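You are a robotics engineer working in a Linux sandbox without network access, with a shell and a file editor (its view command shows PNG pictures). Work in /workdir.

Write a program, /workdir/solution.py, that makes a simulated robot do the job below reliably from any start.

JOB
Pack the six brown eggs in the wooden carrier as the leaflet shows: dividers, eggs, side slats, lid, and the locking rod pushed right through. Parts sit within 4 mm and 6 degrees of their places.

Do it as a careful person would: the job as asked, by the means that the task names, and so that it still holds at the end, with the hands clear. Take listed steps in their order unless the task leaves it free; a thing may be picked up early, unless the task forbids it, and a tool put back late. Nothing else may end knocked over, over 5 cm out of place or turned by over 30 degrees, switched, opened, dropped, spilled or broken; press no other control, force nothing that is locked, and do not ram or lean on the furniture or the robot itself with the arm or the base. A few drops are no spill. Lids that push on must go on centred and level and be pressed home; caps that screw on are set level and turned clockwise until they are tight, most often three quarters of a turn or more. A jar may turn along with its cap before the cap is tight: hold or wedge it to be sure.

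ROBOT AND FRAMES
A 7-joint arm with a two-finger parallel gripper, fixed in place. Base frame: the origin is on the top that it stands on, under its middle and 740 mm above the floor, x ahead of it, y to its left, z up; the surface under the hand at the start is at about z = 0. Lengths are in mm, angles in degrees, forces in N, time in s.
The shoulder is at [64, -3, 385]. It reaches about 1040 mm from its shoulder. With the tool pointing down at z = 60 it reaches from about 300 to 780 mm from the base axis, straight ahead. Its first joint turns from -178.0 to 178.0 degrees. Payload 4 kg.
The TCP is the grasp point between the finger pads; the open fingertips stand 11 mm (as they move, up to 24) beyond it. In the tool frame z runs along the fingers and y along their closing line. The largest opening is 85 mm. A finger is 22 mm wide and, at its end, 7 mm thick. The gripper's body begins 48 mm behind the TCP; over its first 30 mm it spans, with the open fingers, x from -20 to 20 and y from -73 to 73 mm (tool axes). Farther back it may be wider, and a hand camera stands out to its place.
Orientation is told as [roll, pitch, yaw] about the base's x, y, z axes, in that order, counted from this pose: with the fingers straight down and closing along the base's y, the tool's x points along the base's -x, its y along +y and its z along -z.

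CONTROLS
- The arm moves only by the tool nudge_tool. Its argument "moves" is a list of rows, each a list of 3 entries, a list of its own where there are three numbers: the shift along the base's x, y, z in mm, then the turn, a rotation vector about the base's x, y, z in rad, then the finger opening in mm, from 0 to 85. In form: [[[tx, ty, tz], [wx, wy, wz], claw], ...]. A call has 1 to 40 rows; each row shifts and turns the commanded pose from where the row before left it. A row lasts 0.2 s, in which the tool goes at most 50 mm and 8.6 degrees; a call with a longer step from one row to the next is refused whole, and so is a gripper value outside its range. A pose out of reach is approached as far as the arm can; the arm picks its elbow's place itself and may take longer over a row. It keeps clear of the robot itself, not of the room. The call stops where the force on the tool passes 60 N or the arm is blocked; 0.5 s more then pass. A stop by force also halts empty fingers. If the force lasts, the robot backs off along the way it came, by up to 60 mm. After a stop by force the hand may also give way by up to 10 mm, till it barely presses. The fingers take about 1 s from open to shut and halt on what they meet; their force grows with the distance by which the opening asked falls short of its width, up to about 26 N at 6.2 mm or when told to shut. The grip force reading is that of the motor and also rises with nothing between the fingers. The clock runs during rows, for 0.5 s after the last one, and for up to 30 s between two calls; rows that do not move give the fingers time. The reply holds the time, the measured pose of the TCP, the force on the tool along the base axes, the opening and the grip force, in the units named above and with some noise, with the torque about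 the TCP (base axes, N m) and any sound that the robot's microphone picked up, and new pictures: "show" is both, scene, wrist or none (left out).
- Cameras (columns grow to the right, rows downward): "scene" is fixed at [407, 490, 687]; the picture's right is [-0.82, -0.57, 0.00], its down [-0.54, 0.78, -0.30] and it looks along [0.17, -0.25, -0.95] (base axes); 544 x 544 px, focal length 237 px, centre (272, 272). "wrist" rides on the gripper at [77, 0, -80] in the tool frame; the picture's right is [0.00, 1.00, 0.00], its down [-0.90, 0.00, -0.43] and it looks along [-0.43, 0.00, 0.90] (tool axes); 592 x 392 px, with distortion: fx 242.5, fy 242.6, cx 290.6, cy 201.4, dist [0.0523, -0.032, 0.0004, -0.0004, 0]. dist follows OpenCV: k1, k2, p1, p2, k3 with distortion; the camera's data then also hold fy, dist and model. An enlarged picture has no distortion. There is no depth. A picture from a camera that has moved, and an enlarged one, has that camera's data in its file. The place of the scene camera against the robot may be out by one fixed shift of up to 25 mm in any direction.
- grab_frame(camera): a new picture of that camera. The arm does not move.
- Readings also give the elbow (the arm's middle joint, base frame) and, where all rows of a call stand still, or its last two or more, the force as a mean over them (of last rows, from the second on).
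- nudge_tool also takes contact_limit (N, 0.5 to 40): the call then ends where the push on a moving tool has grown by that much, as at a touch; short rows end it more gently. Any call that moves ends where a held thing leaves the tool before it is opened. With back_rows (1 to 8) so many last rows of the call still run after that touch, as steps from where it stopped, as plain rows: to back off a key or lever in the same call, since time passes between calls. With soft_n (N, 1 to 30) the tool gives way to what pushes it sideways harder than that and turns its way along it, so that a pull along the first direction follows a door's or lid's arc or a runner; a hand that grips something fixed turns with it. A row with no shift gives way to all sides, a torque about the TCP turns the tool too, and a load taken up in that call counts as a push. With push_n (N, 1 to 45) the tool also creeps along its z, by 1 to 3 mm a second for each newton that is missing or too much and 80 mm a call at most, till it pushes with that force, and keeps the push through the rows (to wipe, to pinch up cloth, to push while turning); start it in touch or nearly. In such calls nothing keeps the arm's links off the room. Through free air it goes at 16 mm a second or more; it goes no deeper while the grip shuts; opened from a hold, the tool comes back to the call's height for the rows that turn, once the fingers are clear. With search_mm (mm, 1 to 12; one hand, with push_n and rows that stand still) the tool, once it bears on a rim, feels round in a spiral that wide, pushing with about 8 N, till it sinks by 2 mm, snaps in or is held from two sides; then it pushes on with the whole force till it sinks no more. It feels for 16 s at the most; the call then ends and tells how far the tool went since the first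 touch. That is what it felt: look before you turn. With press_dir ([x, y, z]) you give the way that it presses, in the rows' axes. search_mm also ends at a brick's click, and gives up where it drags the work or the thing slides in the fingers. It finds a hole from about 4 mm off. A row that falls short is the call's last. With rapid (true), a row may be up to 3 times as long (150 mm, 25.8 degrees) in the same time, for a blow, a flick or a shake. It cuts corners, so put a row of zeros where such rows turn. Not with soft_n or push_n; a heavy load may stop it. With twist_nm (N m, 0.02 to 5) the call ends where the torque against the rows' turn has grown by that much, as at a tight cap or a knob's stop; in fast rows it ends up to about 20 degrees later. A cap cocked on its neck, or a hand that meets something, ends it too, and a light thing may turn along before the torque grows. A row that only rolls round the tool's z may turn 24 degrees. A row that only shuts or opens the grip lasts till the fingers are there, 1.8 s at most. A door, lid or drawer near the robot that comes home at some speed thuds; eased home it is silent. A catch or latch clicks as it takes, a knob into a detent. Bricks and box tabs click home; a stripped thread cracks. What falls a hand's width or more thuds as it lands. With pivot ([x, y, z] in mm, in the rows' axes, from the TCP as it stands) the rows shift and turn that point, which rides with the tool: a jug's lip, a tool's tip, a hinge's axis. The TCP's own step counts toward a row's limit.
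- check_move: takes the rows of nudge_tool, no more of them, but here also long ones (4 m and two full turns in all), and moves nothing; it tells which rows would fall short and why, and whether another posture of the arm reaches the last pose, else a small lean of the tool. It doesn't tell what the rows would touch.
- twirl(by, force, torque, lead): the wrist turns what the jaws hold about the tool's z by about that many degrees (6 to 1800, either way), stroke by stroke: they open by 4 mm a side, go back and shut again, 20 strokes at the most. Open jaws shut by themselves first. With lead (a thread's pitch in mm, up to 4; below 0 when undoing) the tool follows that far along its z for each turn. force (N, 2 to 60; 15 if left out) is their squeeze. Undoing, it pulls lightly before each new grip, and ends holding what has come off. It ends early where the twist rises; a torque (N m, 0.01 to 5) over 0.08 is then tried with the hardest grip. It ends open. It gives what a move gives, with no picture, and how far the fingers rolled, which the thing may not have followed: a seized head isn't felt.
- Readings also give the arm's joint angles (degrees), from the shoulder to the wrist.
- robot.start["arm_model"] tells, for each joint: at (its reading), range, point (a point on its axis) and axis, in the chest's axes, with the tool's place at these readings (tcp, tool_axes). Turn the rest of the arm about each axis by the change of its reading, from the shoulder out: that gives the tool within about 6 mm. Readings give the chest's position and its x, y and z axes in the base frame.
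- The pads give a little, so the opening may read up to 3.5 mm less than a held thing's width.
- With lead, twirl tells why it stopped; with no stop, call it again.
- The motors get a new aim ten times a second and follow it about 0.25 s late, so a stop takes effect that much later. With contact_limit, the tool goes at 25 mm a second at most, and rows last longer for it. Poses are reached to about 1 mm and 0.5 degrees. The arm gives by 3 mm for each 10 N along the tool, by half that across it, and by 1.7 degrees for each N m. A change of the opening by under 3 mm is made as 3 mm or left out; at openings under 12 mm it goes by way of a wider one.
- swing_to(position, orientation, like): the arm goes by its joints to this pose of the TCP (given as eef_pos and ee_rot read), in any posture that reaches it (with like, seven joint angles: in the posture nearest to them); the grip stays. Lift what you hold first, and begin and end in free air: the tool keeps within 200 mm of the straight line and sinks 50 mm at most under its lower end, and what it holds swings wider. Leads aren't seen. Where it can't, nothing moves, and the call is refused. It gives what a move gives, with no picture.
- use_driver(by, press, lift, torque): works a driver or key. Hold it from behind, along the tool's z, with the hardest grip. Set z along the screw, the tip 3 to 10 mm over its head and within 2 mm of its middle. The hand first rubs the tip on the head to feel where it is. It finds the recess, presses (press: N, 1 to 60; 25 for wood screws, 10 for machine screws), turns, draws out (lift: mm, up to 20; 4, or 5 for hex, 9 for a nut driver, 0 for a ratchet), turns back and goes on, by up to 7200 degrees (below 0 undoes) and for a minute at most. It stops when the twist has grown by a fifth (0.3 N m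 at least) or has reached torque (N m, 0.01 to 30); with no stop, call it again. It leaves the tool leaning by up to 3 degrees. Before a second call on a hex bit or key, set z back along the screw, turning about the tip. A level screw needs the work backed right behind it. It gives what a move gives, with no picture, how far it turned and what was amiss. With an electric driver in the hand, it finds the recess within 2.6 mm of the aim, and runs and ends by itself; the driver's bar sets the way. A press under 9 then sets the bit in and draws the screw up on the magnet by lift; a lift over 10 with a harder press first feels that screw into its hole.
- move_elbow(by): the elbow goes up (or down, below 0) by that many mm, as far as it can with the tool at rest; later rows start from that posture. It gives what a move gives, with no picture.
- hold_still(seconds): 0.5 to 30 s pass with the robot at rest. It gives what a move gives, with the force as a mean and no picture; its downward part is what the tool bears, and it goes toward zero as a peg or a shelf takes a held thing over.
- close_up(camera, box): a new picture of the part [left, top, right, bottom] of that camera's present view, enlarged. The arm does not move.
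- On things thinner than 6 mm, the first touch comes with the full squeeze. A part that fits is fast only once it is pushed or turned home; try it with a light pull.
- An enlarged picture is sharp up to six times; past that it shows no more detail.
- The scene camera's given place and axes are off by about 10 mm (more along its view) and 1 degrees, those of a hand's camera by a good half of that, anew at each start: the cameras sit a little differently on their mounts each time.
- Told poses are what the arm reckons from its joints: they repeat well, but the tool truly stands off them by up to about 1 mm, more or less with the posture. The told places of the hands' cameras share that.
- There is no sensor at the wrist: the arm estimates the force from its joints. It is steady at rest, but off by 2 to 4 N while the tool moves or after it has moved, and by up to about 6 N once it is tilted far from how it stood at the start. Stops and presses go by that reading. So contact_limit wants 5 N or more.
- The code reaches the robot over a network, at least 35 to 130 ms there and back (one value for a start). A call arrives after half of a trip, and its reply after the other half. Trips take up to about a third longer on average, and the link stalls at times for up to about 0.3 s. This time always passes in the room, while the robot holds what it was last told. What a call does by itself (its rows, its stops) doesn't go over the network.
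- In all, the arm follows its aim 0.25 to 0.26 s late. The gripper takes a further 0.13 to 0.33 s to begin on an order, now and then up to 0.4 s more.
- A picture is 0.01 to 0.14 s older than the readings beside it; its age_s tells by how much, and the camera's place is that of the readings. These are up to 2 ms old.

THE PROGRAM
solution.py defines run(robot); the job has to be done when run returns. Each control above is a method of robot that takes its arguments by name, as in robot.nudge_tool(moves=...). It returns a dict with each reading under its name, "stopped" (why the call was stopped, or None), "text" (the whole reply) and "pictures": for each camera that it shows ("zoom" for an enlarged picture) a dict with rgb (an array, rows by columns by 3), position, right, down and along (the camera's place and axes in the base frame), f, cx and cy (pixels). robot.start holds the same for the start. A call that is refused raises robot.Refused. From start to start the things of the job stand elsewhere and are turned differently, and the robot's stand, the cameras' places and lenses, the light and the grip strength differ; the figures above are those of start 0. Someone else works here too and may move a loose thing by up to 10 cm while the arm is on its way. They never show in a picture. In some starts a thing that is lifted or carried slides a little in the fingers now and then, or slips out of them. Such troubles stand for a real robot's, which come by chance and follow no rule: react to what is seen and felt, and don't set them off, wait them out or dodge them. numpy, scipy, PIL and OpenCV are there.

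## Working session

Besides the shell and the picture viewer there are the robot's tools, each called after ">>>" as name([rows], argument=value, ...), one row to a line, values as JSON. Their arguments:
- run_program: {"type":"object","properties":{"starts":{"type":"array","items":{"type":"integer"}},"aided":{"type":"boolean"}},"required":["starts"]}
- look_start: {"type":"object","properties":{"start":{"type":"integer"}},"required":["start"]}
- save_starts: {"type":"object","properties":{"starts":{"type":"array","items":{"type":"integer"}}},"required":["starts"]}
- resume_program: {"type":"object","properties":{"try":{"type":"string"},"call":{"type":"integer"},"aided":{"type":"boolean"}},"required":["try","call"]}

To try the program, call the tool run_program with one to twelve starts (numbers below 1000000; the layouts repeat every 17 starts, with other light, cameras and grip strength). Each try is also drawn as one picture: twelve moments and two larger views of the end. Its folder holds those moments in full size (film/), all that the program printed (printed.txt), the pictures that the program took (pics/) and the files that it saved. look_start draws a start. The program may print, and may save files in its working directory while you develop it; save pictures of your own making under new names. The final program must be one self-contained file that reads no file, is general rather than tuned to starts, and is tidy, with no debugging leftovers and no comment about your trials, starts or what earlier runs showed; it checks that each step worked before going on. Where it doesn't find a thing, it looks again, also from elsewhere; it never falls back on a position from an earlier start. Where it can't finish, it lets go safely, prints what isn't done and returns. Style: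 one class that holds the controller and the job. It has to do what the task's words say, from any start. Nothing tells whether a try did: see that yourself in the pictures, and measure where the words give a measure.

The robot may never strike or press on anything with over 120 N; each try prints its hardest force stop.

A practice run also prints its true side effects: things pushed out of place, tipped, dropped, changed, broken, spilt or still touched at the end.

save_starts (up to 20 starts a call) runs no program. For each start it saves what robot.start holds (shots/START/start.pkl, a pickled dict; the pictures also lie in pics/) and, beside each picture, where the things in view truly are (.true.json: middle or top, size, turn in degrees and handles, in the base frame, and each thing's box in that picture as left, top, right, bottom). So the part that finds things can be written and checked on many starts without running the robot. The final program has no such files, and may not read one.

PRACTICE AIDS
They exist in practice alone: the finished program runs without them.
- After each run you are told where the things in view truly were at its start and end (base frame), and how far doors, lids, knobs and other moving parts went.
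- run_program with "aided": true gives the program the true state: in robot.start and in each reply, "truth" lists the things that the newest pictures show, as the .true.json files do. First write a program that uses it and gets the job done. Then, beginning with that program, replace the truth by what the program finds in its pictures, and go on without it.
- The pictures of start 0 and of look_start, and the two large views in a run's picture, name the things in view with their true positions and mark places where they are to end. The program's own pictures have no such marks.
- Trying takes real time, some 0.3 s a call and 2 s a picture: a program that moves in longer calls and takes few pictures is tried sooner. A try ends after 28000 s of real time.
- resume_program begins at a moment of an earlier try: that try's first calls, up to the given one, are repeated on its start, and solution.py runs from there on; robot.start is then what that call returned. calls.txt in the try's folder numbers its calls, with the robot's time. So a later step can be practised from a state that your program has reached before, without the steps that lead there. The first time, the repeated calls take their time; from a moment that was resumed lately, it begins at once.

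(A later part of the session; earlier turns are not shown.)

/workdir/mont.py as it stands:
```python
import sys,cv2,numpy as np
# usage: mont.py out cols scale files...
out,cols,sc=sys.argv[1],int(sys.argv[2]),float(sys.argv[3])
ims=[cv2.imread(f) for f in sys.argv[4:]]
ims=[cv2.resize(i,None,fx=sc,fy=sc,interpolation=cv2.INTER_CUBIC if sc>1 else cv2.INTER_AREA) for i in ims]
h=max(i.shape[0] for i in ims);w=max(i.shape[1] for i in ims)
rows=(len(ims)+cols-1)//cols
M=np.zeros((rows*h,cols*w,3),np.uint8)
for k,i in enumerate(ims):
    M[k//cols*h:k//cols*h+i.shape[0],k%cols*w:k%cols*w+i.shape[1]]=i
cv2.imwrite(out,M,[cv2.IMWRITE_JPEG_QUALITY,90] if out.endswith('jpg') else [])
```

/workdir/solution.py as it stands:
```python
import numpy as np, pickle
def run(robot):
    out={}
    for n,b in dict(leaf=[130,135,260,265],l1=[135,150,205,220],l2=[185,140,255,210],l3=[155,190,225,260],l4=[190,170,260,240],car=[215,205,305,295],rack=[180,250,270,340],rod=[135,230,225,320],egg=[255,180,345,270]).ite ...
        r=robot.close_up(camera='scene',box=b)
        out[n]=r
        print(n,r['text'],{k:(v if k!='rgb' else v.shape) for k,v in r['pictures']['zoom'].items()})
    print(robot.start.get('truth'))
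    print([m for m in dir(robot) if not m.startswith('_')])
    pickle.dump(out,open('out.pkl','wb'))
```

View /workdir/tmp/m.jpg

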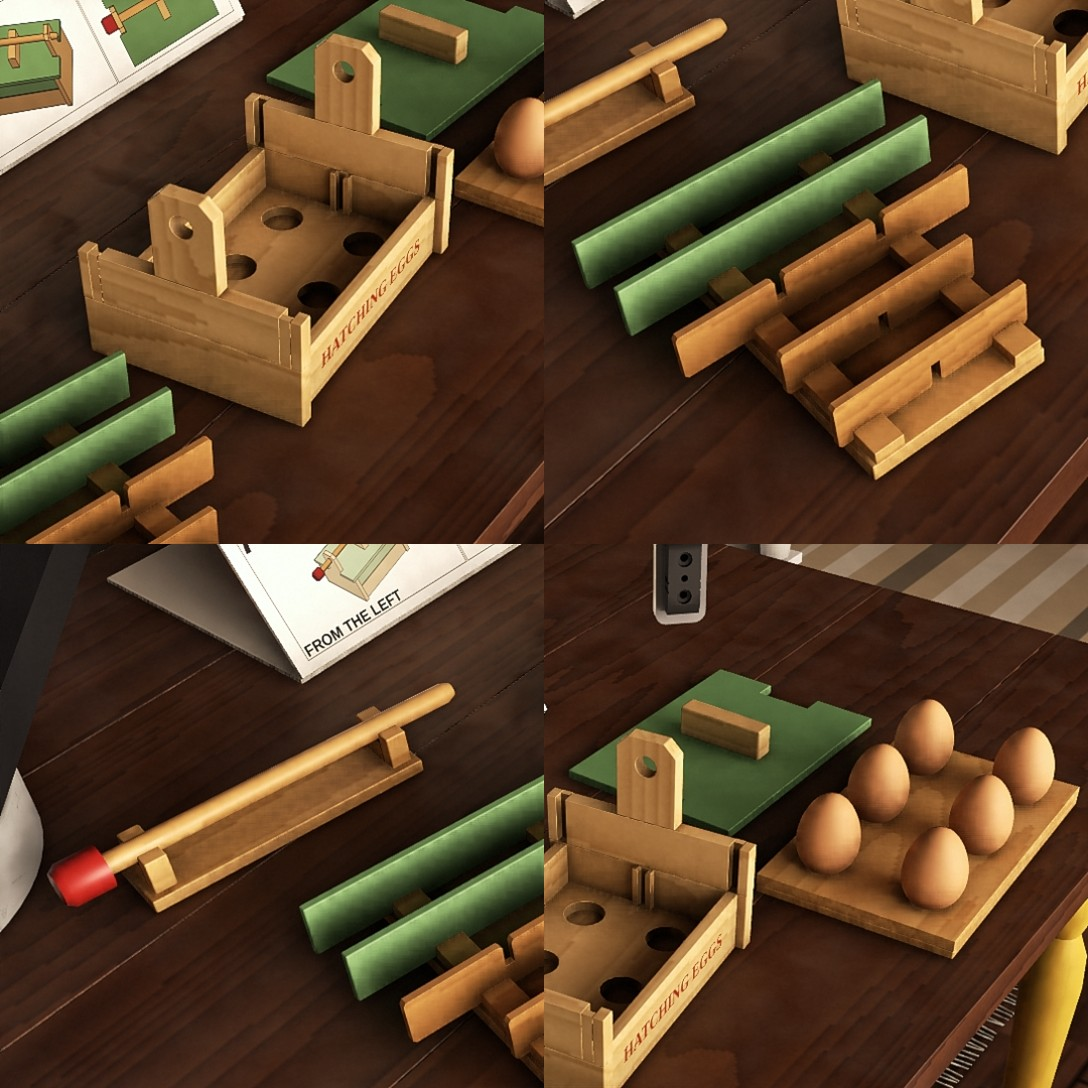

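```bash
cd /workdir && python3 -c "
import json,pickle,numpy as np
for s in range(17):
    d=pickle.load(open(f'shots/{s}/start.pkl','rb'))
    m=d['arm_model'];w=d['pictures']['wrist']
    print(s,d['eef_pos'],d['joint angles'],d['chest position'],m['point'][0],m['range'][6],w['cx'],w['cy'],w['dist'][:2],np.round(w['position']-d['eef_pos'],1))
"
python3 -c "
import pickle,numpy as np,cv2
ims=[pickle.load(open(f'shots/{s}/start.pkl','rb'))['pictures']['wrist']['rgb'] for s in [3,7,10,11,13,14]]
cv2.imwrite('tmp/m.jpg',np.vstack([np.hstack(ims[:2]),np.hstack(ims[2:4]),np.hstack(ims[4:])])[:,:,::-1])
"
```

```text
0 [308.5, 410.1, 321.5] [54.1, 27.5, -6.9, 86.7, 3.5, 65.9, 118.3] [0.1, 0.2, 384.7] [60.0, 0.0, -128.3] [-175.0, 175.0] 290.6 201.4 [ 0.0523 -0.032 ] [-77.1  -1.1  79.8]
1 [281.1, 364.0, 345.3] [55.3, 19.4, -4.5, 94.6, 1.6, 66.1, 119.8] [0.2, -0.2, 385.0] [60.0, 0.0, -128.3] [-175.0, 175.0] 290.6 201.4 [ 0.0523 -0.032 ] [-77.7  -0.1  79.8]
2 [444.0, 313.0, 313.0] [29.9, 30.7, -14.7, 83.9, 8.1, 66.4, 134.2] [0.1, 0.1, 384.7] [60.0, 0.0, -128.3] [-175.0, 175.0] 290.6 201.4 [ 0.0523 -0.032 ] [-76.3  -0.5  79.7]
3 [542.8, 32.7, 288.1] [-29.5, 43.2, -59.6, 88.1, 38.6, 71.0, 144.0] [0.0, -0.1, 384.6] [60.0, 0.0, -128.3] [-175.0, 175.0] 290.6 201.4 [ 0.0523 -0.032 ] [-77.7  -0.7  79.5]
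4 [354.8, 411.9, 322.2] [48.8, 31.0, -8.9, 80.8, 4.8, 68.5, 121.7] [0.1, -0.1, 384.8] [60.0, 0.0, -128.3] [-175.0, 175.0] 290.6 201.4 [ 0.0523 -0.032 ] [-77.3  -0.6  80. ]
5 [353.0, 264.9, 269.2] [33.9, 21.7, -10.7, 107.8, 5.1, 51.0, 133.0] [0.1, -0.1, 384.9] [60.0, 0.0, -128.3] [-175.0, 175.0] 290.6 201.4 [ 0.0523 -0.032 ] [-77.5   0.6  79.5]
6 [438.6, 337.1, 260.2] [36.2, 34.9, -8.7, 86.4, 5.8, 59.2, 133.7] [-0.0, -0.1, 384.9] [60.0, 0.0, -128.3] [-175.0, 175.0] 290.6 201.4 [ 0.0523 -0.032 ] [-76.8  -0.5  80. ]
7 [529.3, -123.8, 300.6] [16.0, 35.7, 51.2, 89.0, -29.0, 69.4, -139.6] [-0.2, -0.1, 384.9] [60.0, 0.0, -128.3] [-175.0, 175.0] 290.6 201.4 [ 0.0523 -0.032 ] [-77.6   0.5  80.1]
8 [523.0, 258.6, 267.6] [12.8, 40.1, -28.8, 80.2, 20.1, 64.7, 135.5] [0.2, 0.1, 384.8] [60.0, 0.0, -128.3] [-175.0, 175.0] 290.6 201.4 [ 0.0523 -0.032 ] [-77.7  -0.4  79.6]
9 [371.1, 371.4, 302.6] [45.1, 29.3, -7.3, 87.5, 4.0, 63.5, 126.7] [-0.1, -0.0, 384.7] [60.0, 0.0, -128.3] [-175.0, 175.0] 290.6 201.4 [ 0.0523 -0.032 ] [-77.3  -0.4  79.9]
10 [528.9, 125.8, 329.1] [-14.1, 36.3, -50.0, 83.6, 28.4, 73.1, 141.5] [0.1, 0.1, 384.6] [60.0, 0.0, -128.3] [-175.0, 175.0] 290.6 201.4 [ 0.0523 -0.032 ] [-76.5  -0.6  79.7]
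11 [501.6, -210.3, 304.2] [-8.4, 30.6, 27.2, 87.4, -14.8, 65.5, -141.4] [0.0, 0.0, 384.8] [60.0, 0.0, -128.3] [-175.0, 175.0] 290.6 201.4 [ 0.0523 -0.032 ] [-77.7   0.2  79.8]
12 [312.3, 457.5, 294.5] [60.4, 34.1, -1.0, 80.2, 0.7, 65.7, 118.5] [0.0, -0.1, 384.9] [60.0, 0.0, -128.3] [-175.0, 175.0] 290.6 201.4 [ 0.0523 -0.032 ] [-76.4  -0.8  79.6]
13 [428.0, 123.5, 263.5] [-12.7, 27.4, -43.3, 108.7, 23.3, 52.9, 138.3] [0.0, -0.1, 384.9] [60.0, 0.0, -128.3] [-175.0, 175.0] 290.6 201.4 [ 0.0523 -0.032 ] [-77.1  -0.5  79.8]
14 [571.5, -53.2, 285.5] [23.1, 40.8, 52.2, 84.2, -33.3, 71.2, -147.1] [0.3, 0.1, 384.9] [60.0, 0.0, -128.3] [-175.0, 175.0] 290.6 201.4 [ 0.0523 -0.032 ] [-77.8   0.4  79.8]
15 [540.6, 57.9, 297.5] [-26.7, 42.7, -60.0, 87.1, 38.1, 72.4, 141.5] [0.1, -0.0, 384.9] [60.0, 0.0, -128.3] [-175.0, 175.0] 290.6 201.4 [ 0.0523 -0.032 ] [-76.8  -0.8  79.7]
16 [394.9, 370.6, 291.9] [43.0, 31.8, -7.6, 85.3, 4.4, 63.2, 128.5] [0.0, 0.1, 384.8] [60.0, 0.0, -128.3] [-175.0, 175.0] 290.6 201.4 [ 0.0523 -0.032 ] [-76.8   0.7  79.9]
```

View /workdir/tmp/m.jpg

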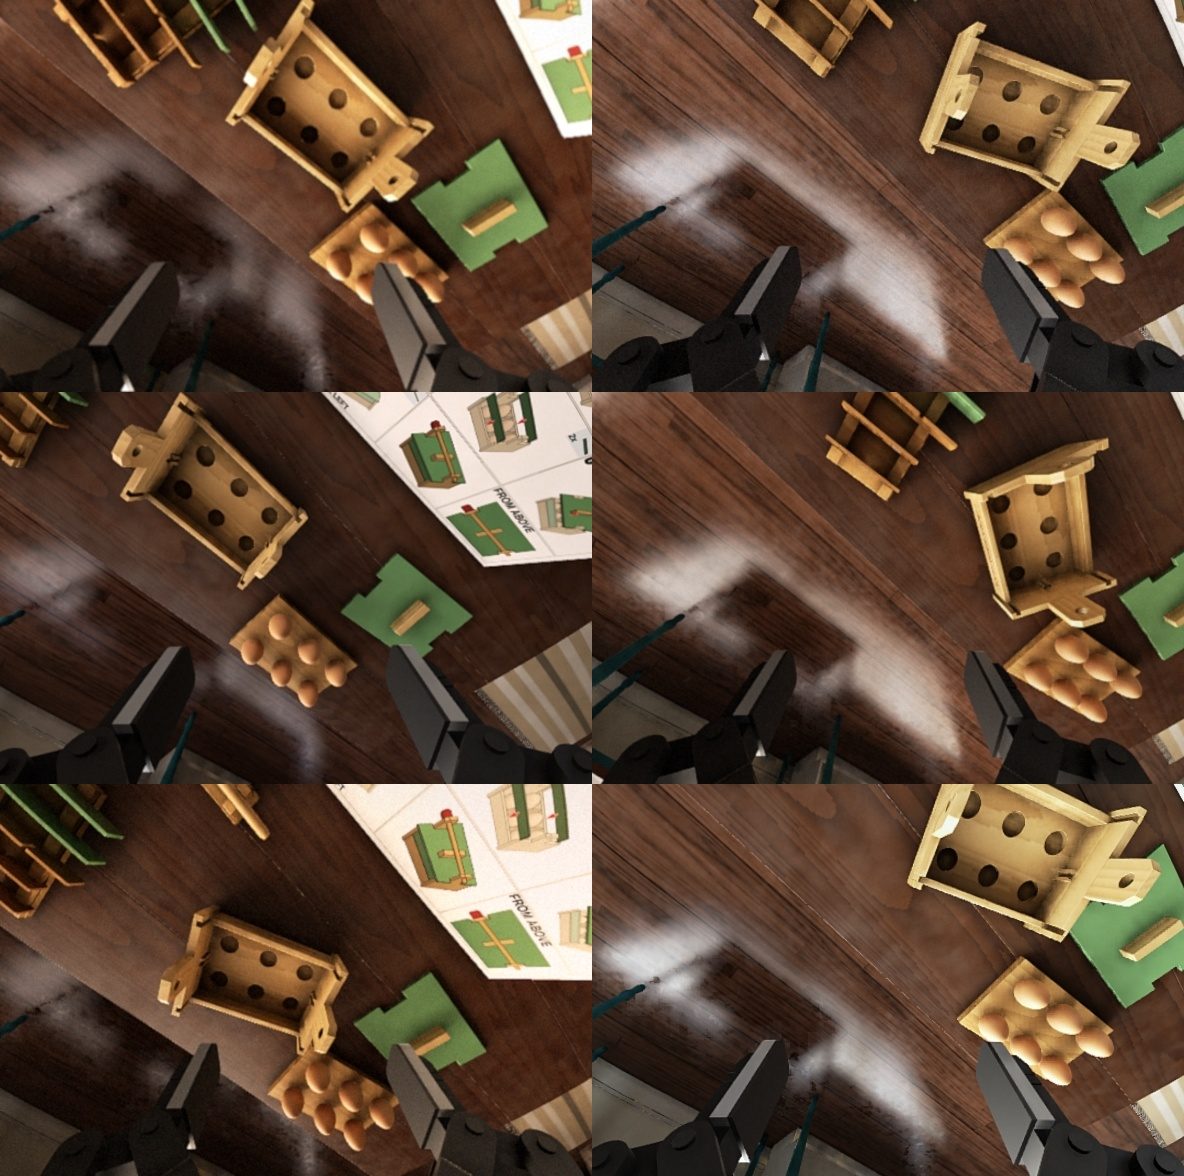

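```bash
cd /workdir
cat > devbase.py <<'E'
import numpy as np, pickle, cv2
from scipy.spatial.transform import Rotation as Rot
R0=np.diag([-1.,1,-1])
def ori(h,t=0,r=0):
    h,t=np.radians([h,t])
    x=np.array([np.cos(h)*np.cos(t),np.sin(h)*np.cos(t),np.sin(t)])
    z=np.array([np.cos(h)*np.sin(t),np.sin(h)*np.sin(t),-np.cos(t)])
    return np.column_stack([x,np.cross(z,x),z])@Rot.from_rotvec([np.radians(r),0,0]).as_matrix()
class Dev:
    def __init__(s,robot):
        s.robot=robot; s.log=[]; s.take(robot.start); s.claw=min(85,robot.start['width'])
    def take(s,r):
        s.r=r; s.p=np.array(r['eef_pos'],float); s.R=Rot.from_euler('xyz',r['ee_rot'],degrees=True).as_matrix()@R0
        return r
    def rows(s,p,R,claw,step=40):
        d=np.array(p,float)-s.p; w=Rot.from_matrix(R@s.R.T).as_rotvec()
        n=int(max(1,np.ceil(np.linalg.norm(d)/step),np.ceil(np.linalg.norm(w)/0.13)))
        return [[list(map(float,d/n)),list(map(float,w/n)),claw]]*n
    def go(s,p,R=None,claw=None,step=40,**k):
        R=s.R if R is None else R
        if claw is not None: s.claw=claw
        r=s.take(s.robot.nudge_tool(moves=s.rows(p,R,s.claw,step),**k))
        print('go',np.round(p,1),'err',np.round(s.p-p,1),np.round(np.degrees(Rot.from_matrix(s.R@R.T).as_rotvec()),1),r['stopped'],r['joint angles'],r['ft_force'],r['width'],r['time_s'])
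        return r
    def swing(s,p,R,like=None):
        e=Rot.from_matrix(R@R0.T).as_euler('xyz',degrees=True)
        r=s.take(s.robot.swing_to(position=list(map(float,p)),orientation=list(map(float,e)),**({'like':like} if like else {})))
        print('swing',r['text'])
    def pic(s,name,box=None,cam='wrist'):
        r=s.robot.grab_frame(camera=cam) if box is None else s.robot.close_up(camera=cam,box=[int(b) for b in box])
        P=dict(r['pictures'][cam if box is None else 'zoom']); P.update(name=name,cam=cam,p=s.p.copy(),R=s.R.copy(),box=box,width=s.r['width'],q=s.r['joint angles'],truth=r.get('truth'),reply={k:v for k,v in r.items() if k not in('pictures','truth')})
        s.log.append(P); return P
    def view(s,target,h,t,dist):
        R=ori(h,t); along=R@np.array([-.4327,0,.9015])
        p=np.array(target)-along*dist-R@np.array([77,0,-80.])
        s.go(p,R); s.take(s.robot.hold_still(seconds=0.5))
    def save(s): pickle.dump(s.log,open('log.pkl','wb'))
E
cat devbase.py > solution.py; cat >> solution.py <<'E'
def run(robot):
    d=Dev(robot)
    T={}
    for t in robot.start['truth']: T.setdefault(t['name'],[]).append(t)
    d.go([d.p[0],d.p[1],380])
    d.swing([480,50,400],ori(0,20),like=[0,20,0,90,0,60,0])
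    P=d.pic('top'); print(P['reply'])
    c=np.array(T['egg carrier'][0]['centre']); cy=T['egg carrier'][0]['yaw']
    def zb(z,cx=290,cy=190): return [cx-296/z,cy-196/z,cx+296/z,cy+196/z]
    for h,t in [(cy,25),(cy,-10),(cy+60,-5),(cy-90,25),(cy-90,-15),(cy-150,-10),(cy-40,60)]:
        d.view(c,h,t,310)
        d.pic('car_full'); P=d.pic('car',zb(1.9))
    print(P['reply'])
    c=np.array(T['long divider'][0]['centre']); cy=T['long divider'][0]['yaw']
    for h,t in [(cy,20),(cy-90,25),(cy-90,-20),(cy-40,-15)]:
        d.view(c,h,t,290)
        d.pic('rack',zb(1.8))
    c=np.array(T['locking rod'][0]['centre']); cy=T['locking rod'][0]['yaw']+90
    for h,t in [(cy-90,-10),(cy-40,-15),(cy-10,-10)]:
        d.view(c,h,t,330)
        d.pic('rod',zb(2))
    d.go([520,100,300],ori(20,20))
    c=np.array(T['carrier lid'][0]['centre']); cy=T['carrier lid'][0]['yaw']
    for h,t in [(cy,25),(cy-90,25),(cy-90,-5),(cy,55)]:
        d.view(c,h,t,330)
        d.pic('lid',zb(2.2))
    c=np.array(T['egg board'][0]['centre']); cy=T['egg board'][0]['yaw']
    for h,t in [(cy,55),(cy,25),(cy-90,25),(cy-50,60)]:
        d.view(c+[0,0,20],h,t,340)
        d.pic('egg',zb(2))
    d.go([520,-150,250],ori(10,0))
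    for w in (85,50,20,0):
        d.go(d.p,claw=w); d.pic('finger')
    S=robot.start['pictures']['scene']
    def sbox(X,half):
        v=np.array(X)-S['position']; u=S['f']*np.array([v@S['right'],v@S['down']])/(v@S['along'])+272
        return [u[0]-half,u[1]-half,u[0]+half,u[1]+half]
    d.pic('grip',sbox(d.p+[0,0,70],60),'scene')
    d.go(d.p,ori(-100,0)); d.pic('grip',sbox(d.p+[0,0,70],60),'scene')
    d.go(d.p,claw=43); d.pic('grip',sbox(d.p+[0,0,70],60),'scene')
    d.go(d.p,ori(-10,0)); d.pic('grip',sbox(d.p+[0,0,70],60),'scene')
    d.save()
E
```

```text
(no output)
```

>>> run_program(starts=[3], aided=true)

```text
start 3: the program ran to its end; ended at 119 s after 93 calls; force stops 0; side effects: none; picture: runs/003_start3/film.png
truly, at the start (base frame, mm): egg carrier middle [507.0, 86.0, 64.0], turned 52.0 degrees; long divider middle [378.0, -115.0, 24.0], turned 32.0 degrees; short divider middle [421.0, -183.0, 24.0], turned 32.0 degrees; side slat middle [357.0, -81.0, 26.0], turned 32.0 degrees; short divider middle [400.0, -149.0, 24.0], turned 32.0 degrees; side slat middle [335.0, -48.0, 26.0], turned 32.0 degrees; brown egg middle [685.0, 176.0, 37.0], turned 48.0 degrees; brown egg middle [735.0, 232.0, 37.0], turned 48.0 degrees; brown egg middle [786.0, 287.0, 37.0], turned 48.0 degrees; brown egg middle [740.0, 126.0, 37.0], turned 48.0 degrees; brown egg middle [791.0, 181.0, 37.0], turned 48.0 degrees; brown egg middle [841.0, 236.0, 37.0], turned 48.0 degrees; carrier lid middle [656.0, 356.0, 15.0], turned 44.0 degrees; locking rod middle [232.0, 16.0, 28.0], turned -56.0 degrees; slotted board middle [378.0, -115.0, 9.0], turned 32.0 degrees; egg board middle [762.0, 206.0, 7.0], turned 48.0 degrees
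truly, at the end (base frame, mm): egg carrier middle [507.0, 86.0, 64.0], turned 52.0 degrees; long divider middle [378.0, -115.0, 24.0], turned 32.0 degrees; short divider middle [421.0, -183.0, 24.0], turned 32.0 degrees; side slat middle [357.0, -81.0, 26.0], turned 32.0 degrees; short divider middle [400.0, -149.0, 24.0], turned 32.0 degrees; side slat middle [335.0, -48.0, 26.0], turned 32.0 degrees; brown egg middle [685.0, 176.0, 37.0], turned 48.0 degrees; brown egg middle [735.0, 232.0, 37.0], turned 48.0 degrees; brown egg middle [786.0, 287.0, 37.0], turned 48.0 degrees; brown egg middle [740.0, 126.0, 37.0], turned 48.0 degrees; brown egg middle [791.0, 181.0, 37.0], turned 48.0 degrees; brown egg middle [841.0, 236.0, 37.0], turned 48.0 degrees; carrier lid middle [656.0, 356.0, 15.0], turned 44.0 degrees; locking rod middle [232.0, 16.0, 28.0], turned -56.0 degrees; slotted board middle [378.0, -115.0, 9.0], turned 32.0 degrees; rod rest middle [230.0, 16.0, 15.0], turned 34.0 degrees
.1 59.7
go [325.7  57.7 230.8] err [-0.9 -0.5 -0.1] [ 0.2 -0.   0.3] None [-37.6, 56.0, -90.0, 122.7, -128.1, -77.9, 126.0] [-2.4, -0.6, -0.6] 85.1 62.6
go [520 100 300] err [ 1.  -0.2  0.7] [ 0.   0.  -0.2] None [-40.2, 53.4, -92.6, 110.4, -109.5, -67.2, 127.4] [0.1, -1.5, -1.3] 85.1 65.8
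go [632.8 333.6 239.9] err [ 0.5 -0.3 -0.1] [-0.1 -0.1  0.2] None [-6.8, 69.0, -81.4, 81.9, -99.0, -63.3, 148.0] [-2.7, -0.5, -0.1] 85.1 68.6
go [633.6 379.2 239.9] err [-1.  -0.1 -0.4] [ 0.   0.3 -0.1] None [30.1, 70.5, -59.4, 39.6, -102.4, -95.7, 71.1] [-1.5, -2.0, -1.3] 85.1 73.0
go [714.7 295.2 225.9] err [-5.   4.  -0.3] [-0.8 -1.6 -0.2] None [21.3, 78.3, -71.4, 6.4, -113.1, -99.9, 105.8] [-2.2, -0.8, 0.6] 85.1 77.1
go [555.  258.5 193.6] err [-1.5 -0.4 -0.2] [-0.3  0.  -0.3] None [-28.1, 74.2, -68.6, 129.3, -23.9, -47.2, 85.1] [0.1, -0.4, 1.5] 85.1 82.3
go [664.8  98.  214.4] err [ 0.4  1.7 -0.1] [ 0.  -0.4  0.3] None [-46.3, 65.5, -58.6, 105.9, -20.4, 1.2, 92.5] [-2.3, -1.4, 0.7] 85.1 85.8
go [740.5 182.1 261.9] err [-0.3 -2.6 -0.8] [0.3 0.  0.1] None [5.0, 47.8, -5.5, 66.2, -16.3, 47.7, 49.1] [-1.9, -0.4, -0.2] 85.1 89.5
go [738.1 227.5 261.9] err [-0.1  1.7  1.7] [ 0.4  0.2 -0.1] None [41.9, 60.7, 42.5, 45.9, -15.2, 69.5, -60.0] [-0.4, -3.9, -2.6] 85.1 94.6
go [601.  211.6 201. ] err [0.4 0.5 0.7] [ 0.1 -0.3  0.1] None [75.6, 61.9, 54.1, 126.3, -7.6, -32.6, -53.7] [-1.0, -3.7, 0.9] 85.1 98.3
go [ 520 -150  250] err [-1.   0.5 -0.7] [0.1 0.1 0.1] None [-41.6, 38.5, -38.3, 91.5, 26.5, 59.5, 5.8] [-3.5, -1.1, 0.7] 85.1 103.6
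go [ 519.  -149.5  249.3] err [-0.3 -1.2  1. ] [-0.   0.  -0.1] None [-41.8, 38.5, -38.3, 91.4, 26.4, 59.6, 5.9] [-2.9, -0.4, 0.5] 85.1 105.2
go [ 518.7 -150.7  250.3] err [0.1 0.1 0. ] [0. 0. 0.] None [-41.8, 38.4, -38.3, 91.4, 26.4, 59.6, 5.9] [-2.9, -0.5, 0.5] 50.6 106.9
go [ 518.8 -150.6  250.3] err [0. 0. 0.] [0. 0. 0.] None [-41.8, 38.4, -38.3, 91.4, 26.4, 59.6, 5.9] [-2.9, -0.5, 0.5] 20.5 108.4
go [ 518.8 -150.6  250.3] err [0. 0. 0.] [0. 0. 0.] None [-41.8, 38.4, -38.3, 91.4, 26.4, 59.6, 5.9] [-2.8, -0.5, 0.5] 0.0 109.9
go [ 518.8 -150.6  250.3] err [ 0.3  0.1 -0.2] [ 0.1 -0.1  0.1] None [-23.6, 32.8, -8.0, 92.5, 5.1, 55.0, -86.0] [-0.3, -0.9, -1.6] 0.0 113.7
go [ 519.1 -150.5  250.1] err [ 0.  -0.1 -0.3] [0.  0.  0.1] None [-23.6, 32.9, -8.1, 92.4, 5.2, 55.0, -85.9] [-0.3, -0.9, -1.7] 43.5 115.5
go [ 519.1 -150.6  249.8] err [0.  0.4 0.3] [-0.2  0.   0. ] None [-38.2, 36.7, -32.2, 91.8, 22.3, 58.0, -10.8] [-2.5, -1.4, -1.5] 43.5 118.8
```

```bash
cd /workdir; head -34 runs/003_start3/printed.txt | cut -c1-420; python3 -c "
import pickle,numpy as np
L=pickle.load(open('runs/003_start3/log.pkl','rb'))
for i,P in enumerate(L):
    if P['cam']=='wrist' and i%3==0: print(i,P['name'],P['rgb'].shape,P['f'],P['cx'],P['cy'],np.round(P['R'].T@(P['position']-P['p']),1),np.round(P['R'].T@P['along'],4),np.round(P['R'].T@P['right'],4),P['age_s'])
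"
```

```text
go [542.8  32.7 380. ] err [-0.5  0.3  0.4] [ 0.  -0.1 -0. ] None [-29.9, 37.9, -62.8, 77.8, 33.4, 83.5, 148.9] [-0.8, -1.6, 0.6] 85.1 1.2
swing time_s: 10.0
eef_pos: [480.3, 50.3, 400.2]
ee_rot: [-0.1, 19.8, -179.8]
ft_force: [-0.9, -0.9, -0.1]
torque: [-0.01, -0.13, -0.09]
width: 85.1
grasp_force: 0.0
joint angles: [0.8, 3.9, -8.5, 107.3, 4.6, 49.4, -11.3]
elbow: [87.9, -4.9, 805.1]
chest position: [0.0, -0.1, 384.6]
chest axes: [[1.0, 0.0, 0.0], [0.0, 1.0, 0.0], [0.0, 0.0, 1.0]]
{'stopped': None, 'text': 'taken', 'taken': ''}
go [487.   60.4 268.9] err [-0.1 -0.2 -0.6] [-0.1 -0.4 -0.1] None [-35.8, 23.8, -37.4, 118.2, -12.9, 27.8, 65.5] [-2.3, -0.2, 1.2] 85.1 12.2
go [563.  157.6 250.5] err [ 0.7 -0.7 -0.6] [ 0.1  0.  -0.3] None [15.2, 43.9, -9.5, 72.0, 11.8, 73.6, 24.8] [-1.9, -0.6, -1.4] 85.1 15.4
go [479.2 154.9 257.7] err [-0.8  0.8 -0.7] [-0.4 -0.3  0.2] None [6.4, 30.7, -26.1, 98.9, 22.6, 55.8, 69.6] [1.2, -0.9, -1.2] 85.1 19.1
go [481.4 106.  268.9] err [-1.  -0.9  1.3] [-0.2 -0.3  0.2] None [51.0, 22.0, 26.9, 116.3, 23.3, 34.9, -82.7] [-1.0, -0.2, -1.1] 85.1 25.2
go [591.2  20.2 241.9] err [ 0.9 -0.  -0.5] [0.5 0.1 0.1] None [-3.5, 47.5, -0.7, 66.8, -8.7, 78.4, -32.2] [-0.8, -1.0, 0.7] 85.1 28.4
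go [494.3  -4.  250.5] err [-0.5 -0.6 -0.1] [-0.1  0.1 -0.1] None [1.7, 27.2, 13.4, 103.8, -20.4, 51.9, -74.8] [-0.1, 0.0, -0.7] 85.1 32.2
go [366.   56.  213.2] err [ 64.8 -30.4  18.7] [ 27.6  29.4 -47.4] None [36.3, 15.6, 28.7, 145.1, -16.0, -8.5, -41.5] [-0.8, -1.1, -0.1] 85.1 36.9
{'stopped': None, 'text': '1.91 times; it has an f, cx and cy of its own', '1.91 times; it has an f, cx and cy of its own': ''}
go [ 364.  -123.7  211.1] err [-0.3 -0.4 -0.2] [ 0.2 -0.1  0.2] None [-90.1, 71.9, -100.5, 132.6, -106.2, -65.4, 167.9] [-0.2, -0.5, -0.9] 85.1 43.1
go [360.7 -87.2 208.9] err [  3.3 -19.3   2.3] [ 0.8  3.2 44.9] None [-76.3, 46.4, -86.2, 144.9, -88.6, -50.9, 91.7] [0.8, -2.4, -0.3] 85.1 46.4
go [ 435.  -206.3  177.9] err [ 0.5  0.2 -1.1] [ 0.3 -0.1  0. ] None [-67.8, 66.6, -69.5, 87.4, -134.8, -80.1, 115.4] [-2.6, 0.6, 0.0] 85.1 50.0
go [ 470.9 -128.1  186.7] err [ 0.2 -0.3  0.6] [-0.3  0.2 -0.1] None [-50.9, 66.9, -74.8, 89.6, -123.5, -88.1, 140.5] [-0.5, -2.2, -1.1] 85.1 53.2
go [289.4 -69.  230.8] err [ 0.   0.4 -0.5] [-0.2 -0.2 -0.1] None [-78.5, 44.8, -85.1, 129.6, -137.1, -59.6, 90.4] [-0.4, 0.0, -1.0] 85.1 56.5
go [351.2   3.5 221.1] err [-0.3  0.7  0.2] [-0.1  0.1 -0.1] None [-47.7, 57.1, -82.7, 115.4, -132.3, -77.3, 117.1] [-1.9, -0.4, 0.1] 85.1 59.7
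go [325.7  57.7 230.8] err [-0.9 -0.5 -0.1] [ 0.2 -0.   0.3] None [-37.6, 56.0, -90.0, 122.7, -128.1, -77.9, 126.0] [-2.4, -0.6, -0.6] 85.1 62.6
go [520 100 300] err [ 1.  -0.2  0.7] [ 0.   0.  -0.2] None [-40.2, 53.4, -92.6, 110.4, -109.5, -67.2, 127.4] [0.1, -1.5, -1.3] 85.1 65.8
go [632.8 333.6 239.9] err [ 0.5 -0.3 -0.1] [-0.1 -0.1  0.2] None [-6.8, 69.0, -81.4, 81.9, -99.0, -63.3, 148.0] [-2.7, -0.5, -0.1] 85.1 68.6
go [633.6 379.2 239.9] err [-1.  -0.1 -0.4] [ 0.   0.3 -0.1] None [30.1, 70.5, -59.4, 39.6, -102.4, -95.7, 71.1] [-1.5, -2.0, -1.3] 85.1 73.0
go [714.7 295.2 225.9] err [-5.   4.  -0.3] [-0.8 -1.6 -0.2] None [21.3, 78.3, -71.4, 6.4, -113.1, -99.9, 105.8] [-2.2, -0.8, 0.6] 85.1 77.1
go [555.  258.5 193.6] err [-1.5 -0.4 -0.2] [-0.3  0.  -0.3] None [-28.1, 74.2, -68.6, 129.3, -23.9, -47.2, 85.1] [0.1, -0.4, 1.5] 85.1 82.3
go [664.8  98.  214.4] err [ 0.4  1.7 -0.1] [ 0.  -0.4  0.3] None [-46.3, 65.5, -58.6, 105.9, -20.4, 1.2, 92.5] [-2.3, -1.4, 0.7] 85.1 85.8
0 top (392, 592, 3) 242.5 290.6 201.4 [ 76.7   0.9 -79.8] [-4.289e-01  7.000e-04  9.033e-01] [ 1.e-03  1.e+00 -4.e-04] 0.055
3 car_full (392, 592, 3) 242.5 290.6 201.4 [ 76.2  -0.1 -79.7] [-0.4298  0.0026  0.9029] [ 0.001   0.9999 -0.0024] 0.051
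6 car (393, 592, 3) 463.8 297.8 218.4 [ 76.5  -0.7 -79.9] [-0.431   0.0017  0.9024] [ 5.0e-04  1.0e+00 -1.6e-03] 0.032
9 car_full (392, 592, 3) 242.5 290.6 201.4 [ 76.9   0.9 -79.9] [-4.285e-01 -5.000e-04  9.036e-01] [0.0014 1.     0.0012] 0.047
12 car (393, 592, 3) 463.8 297.8 218.4 [ 77.6   0.6 -79.8] [-0.4301 -0.      0.9028] [0.0026 0.9999 0.0013] 0.047
15 rack (393, 592, 3) 443.0 297.7 217.5 [ 75.9   0.3 -80.4] [-0.4286  0.001   0.9035] [ 1.e-03  1.e+00 -5.e-04] 0.022
18 rack (393, 592, 3) 443.0 297.7 217.5 [ 76.5   0.6 -79.9] [-4.282e-01 -1.000e-04  9.037e-01] [9.e-04 1.e+00 6.e-04] 0.03
21 rod (393, 592, 3) 489.4 296.9 218.8 [ 76.2   0.3 -79.6] [-0.428   0.0023  0.9037] [ 0.0012  1.     -0.0019] 0.038
24 lid (393, 592, 3) 535.3 298.2 222.1 [ 77.    0.8 -80.1] [-4.283e-01 -2.000e-04  9.037e-01] [0.002  1.     0.0011] 0.031
27 egg (393, 592, 3) 489.4 296.9 218.8 [ 76.2   0.3 -80.4] [-0.4292  0.0012  0.9032] [ 0.0027  1.     -0.    ] 0.043
30 finger (392, 592, 3) 242.5 290.6 201.4 [ 76.4   0.9 -79.9] [-4.277e-01  6.000e-04  9.038e-01] [2.e-03 1.e+00 4.e-04] 0.049
33 finger (392, 592, 3) 242.5 290.6 201.4 [ 76.3   1.  -79.9] [-4.277e-01  7.000e-04  9.038e-01] [2.1000e-03 1.0001e+00 3.0000e-04] 0.026
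```

```bash
cd /workdir && cat > dump.py <<'E'
import pickle,sys,cv2,numpy as np
# usage: dump.py log.pkl cols scale idx...
L=pickle.load(open(sys.argv[1],'rb'));cols=int(sys.argv[2]);sc=float(sys.argv[3])
ims=[]
for i in map(int,sys.argv[4:]):
    im=cv2.resize(L[i]['rgb'][:,:,::-1],None,fx=sc,fy=sc,interpolation=cv2.INTER_CUBIC if sc>1 else cv2.INTER_AREA);cv2.putText(im,str(i),(4,16),0,.5,(255,255,0),1);ims.append(im)
h=max(i.shape[0] for i in ims);w=max(i.shape[1] for i in ims)
M=np.zeros(((len(ims)+cols-1)//cols*h,cols*w,3),np.uint8)
for k,i in enumerate(ims): M[k//cols*h:k//cols*h+i.shape[0],k%cols*w:k%cols*w+i.shape[1]]=i
cv2.imwrite('tmp/m.jpg',M,[cv2.IMWRITE_JPEG_QUALITY,92])
E
python3 dump.py runs/003_start3/log.pkl 2 1.3 2 4 8 10
```

```text
(no output)
```

View /workdir/tmp/m.jpg

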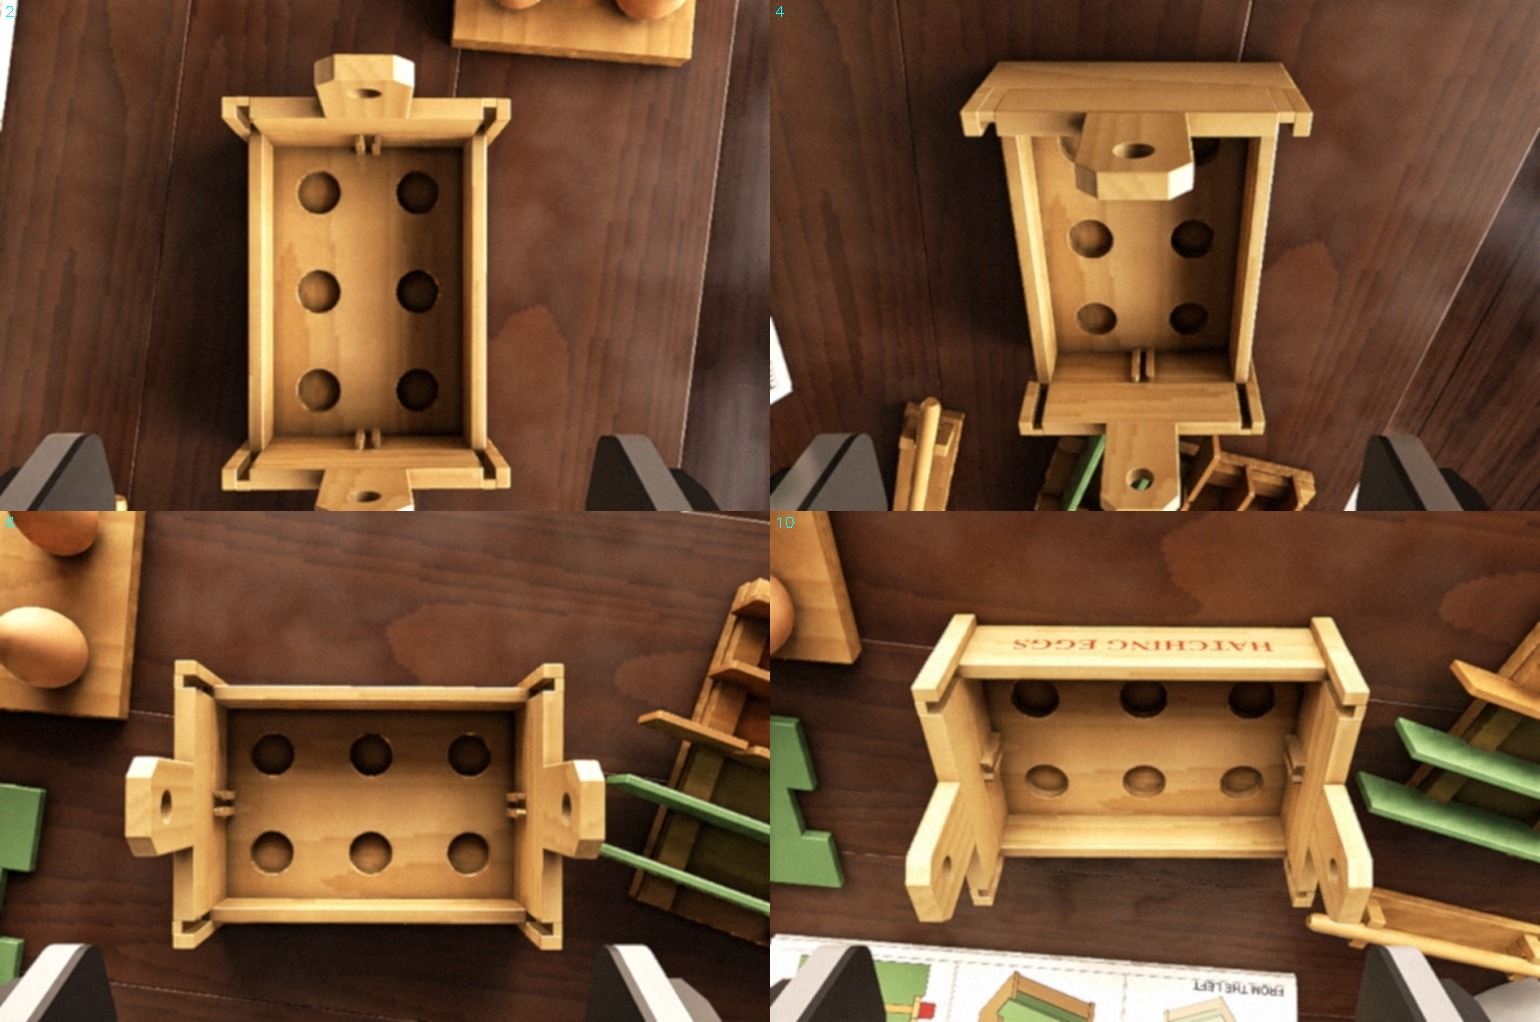

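```bash
cd /workdir && python3 dump.py runs/003_start3/log.pkl 3 0.9 15 17 19 22 24 27 && cp tmp/m.jpg tmp/m1.jpg && python3 dump.py runs/003_start3/log.pkl 4 0.75 34 35 36 37
```

```text
(no output)
```

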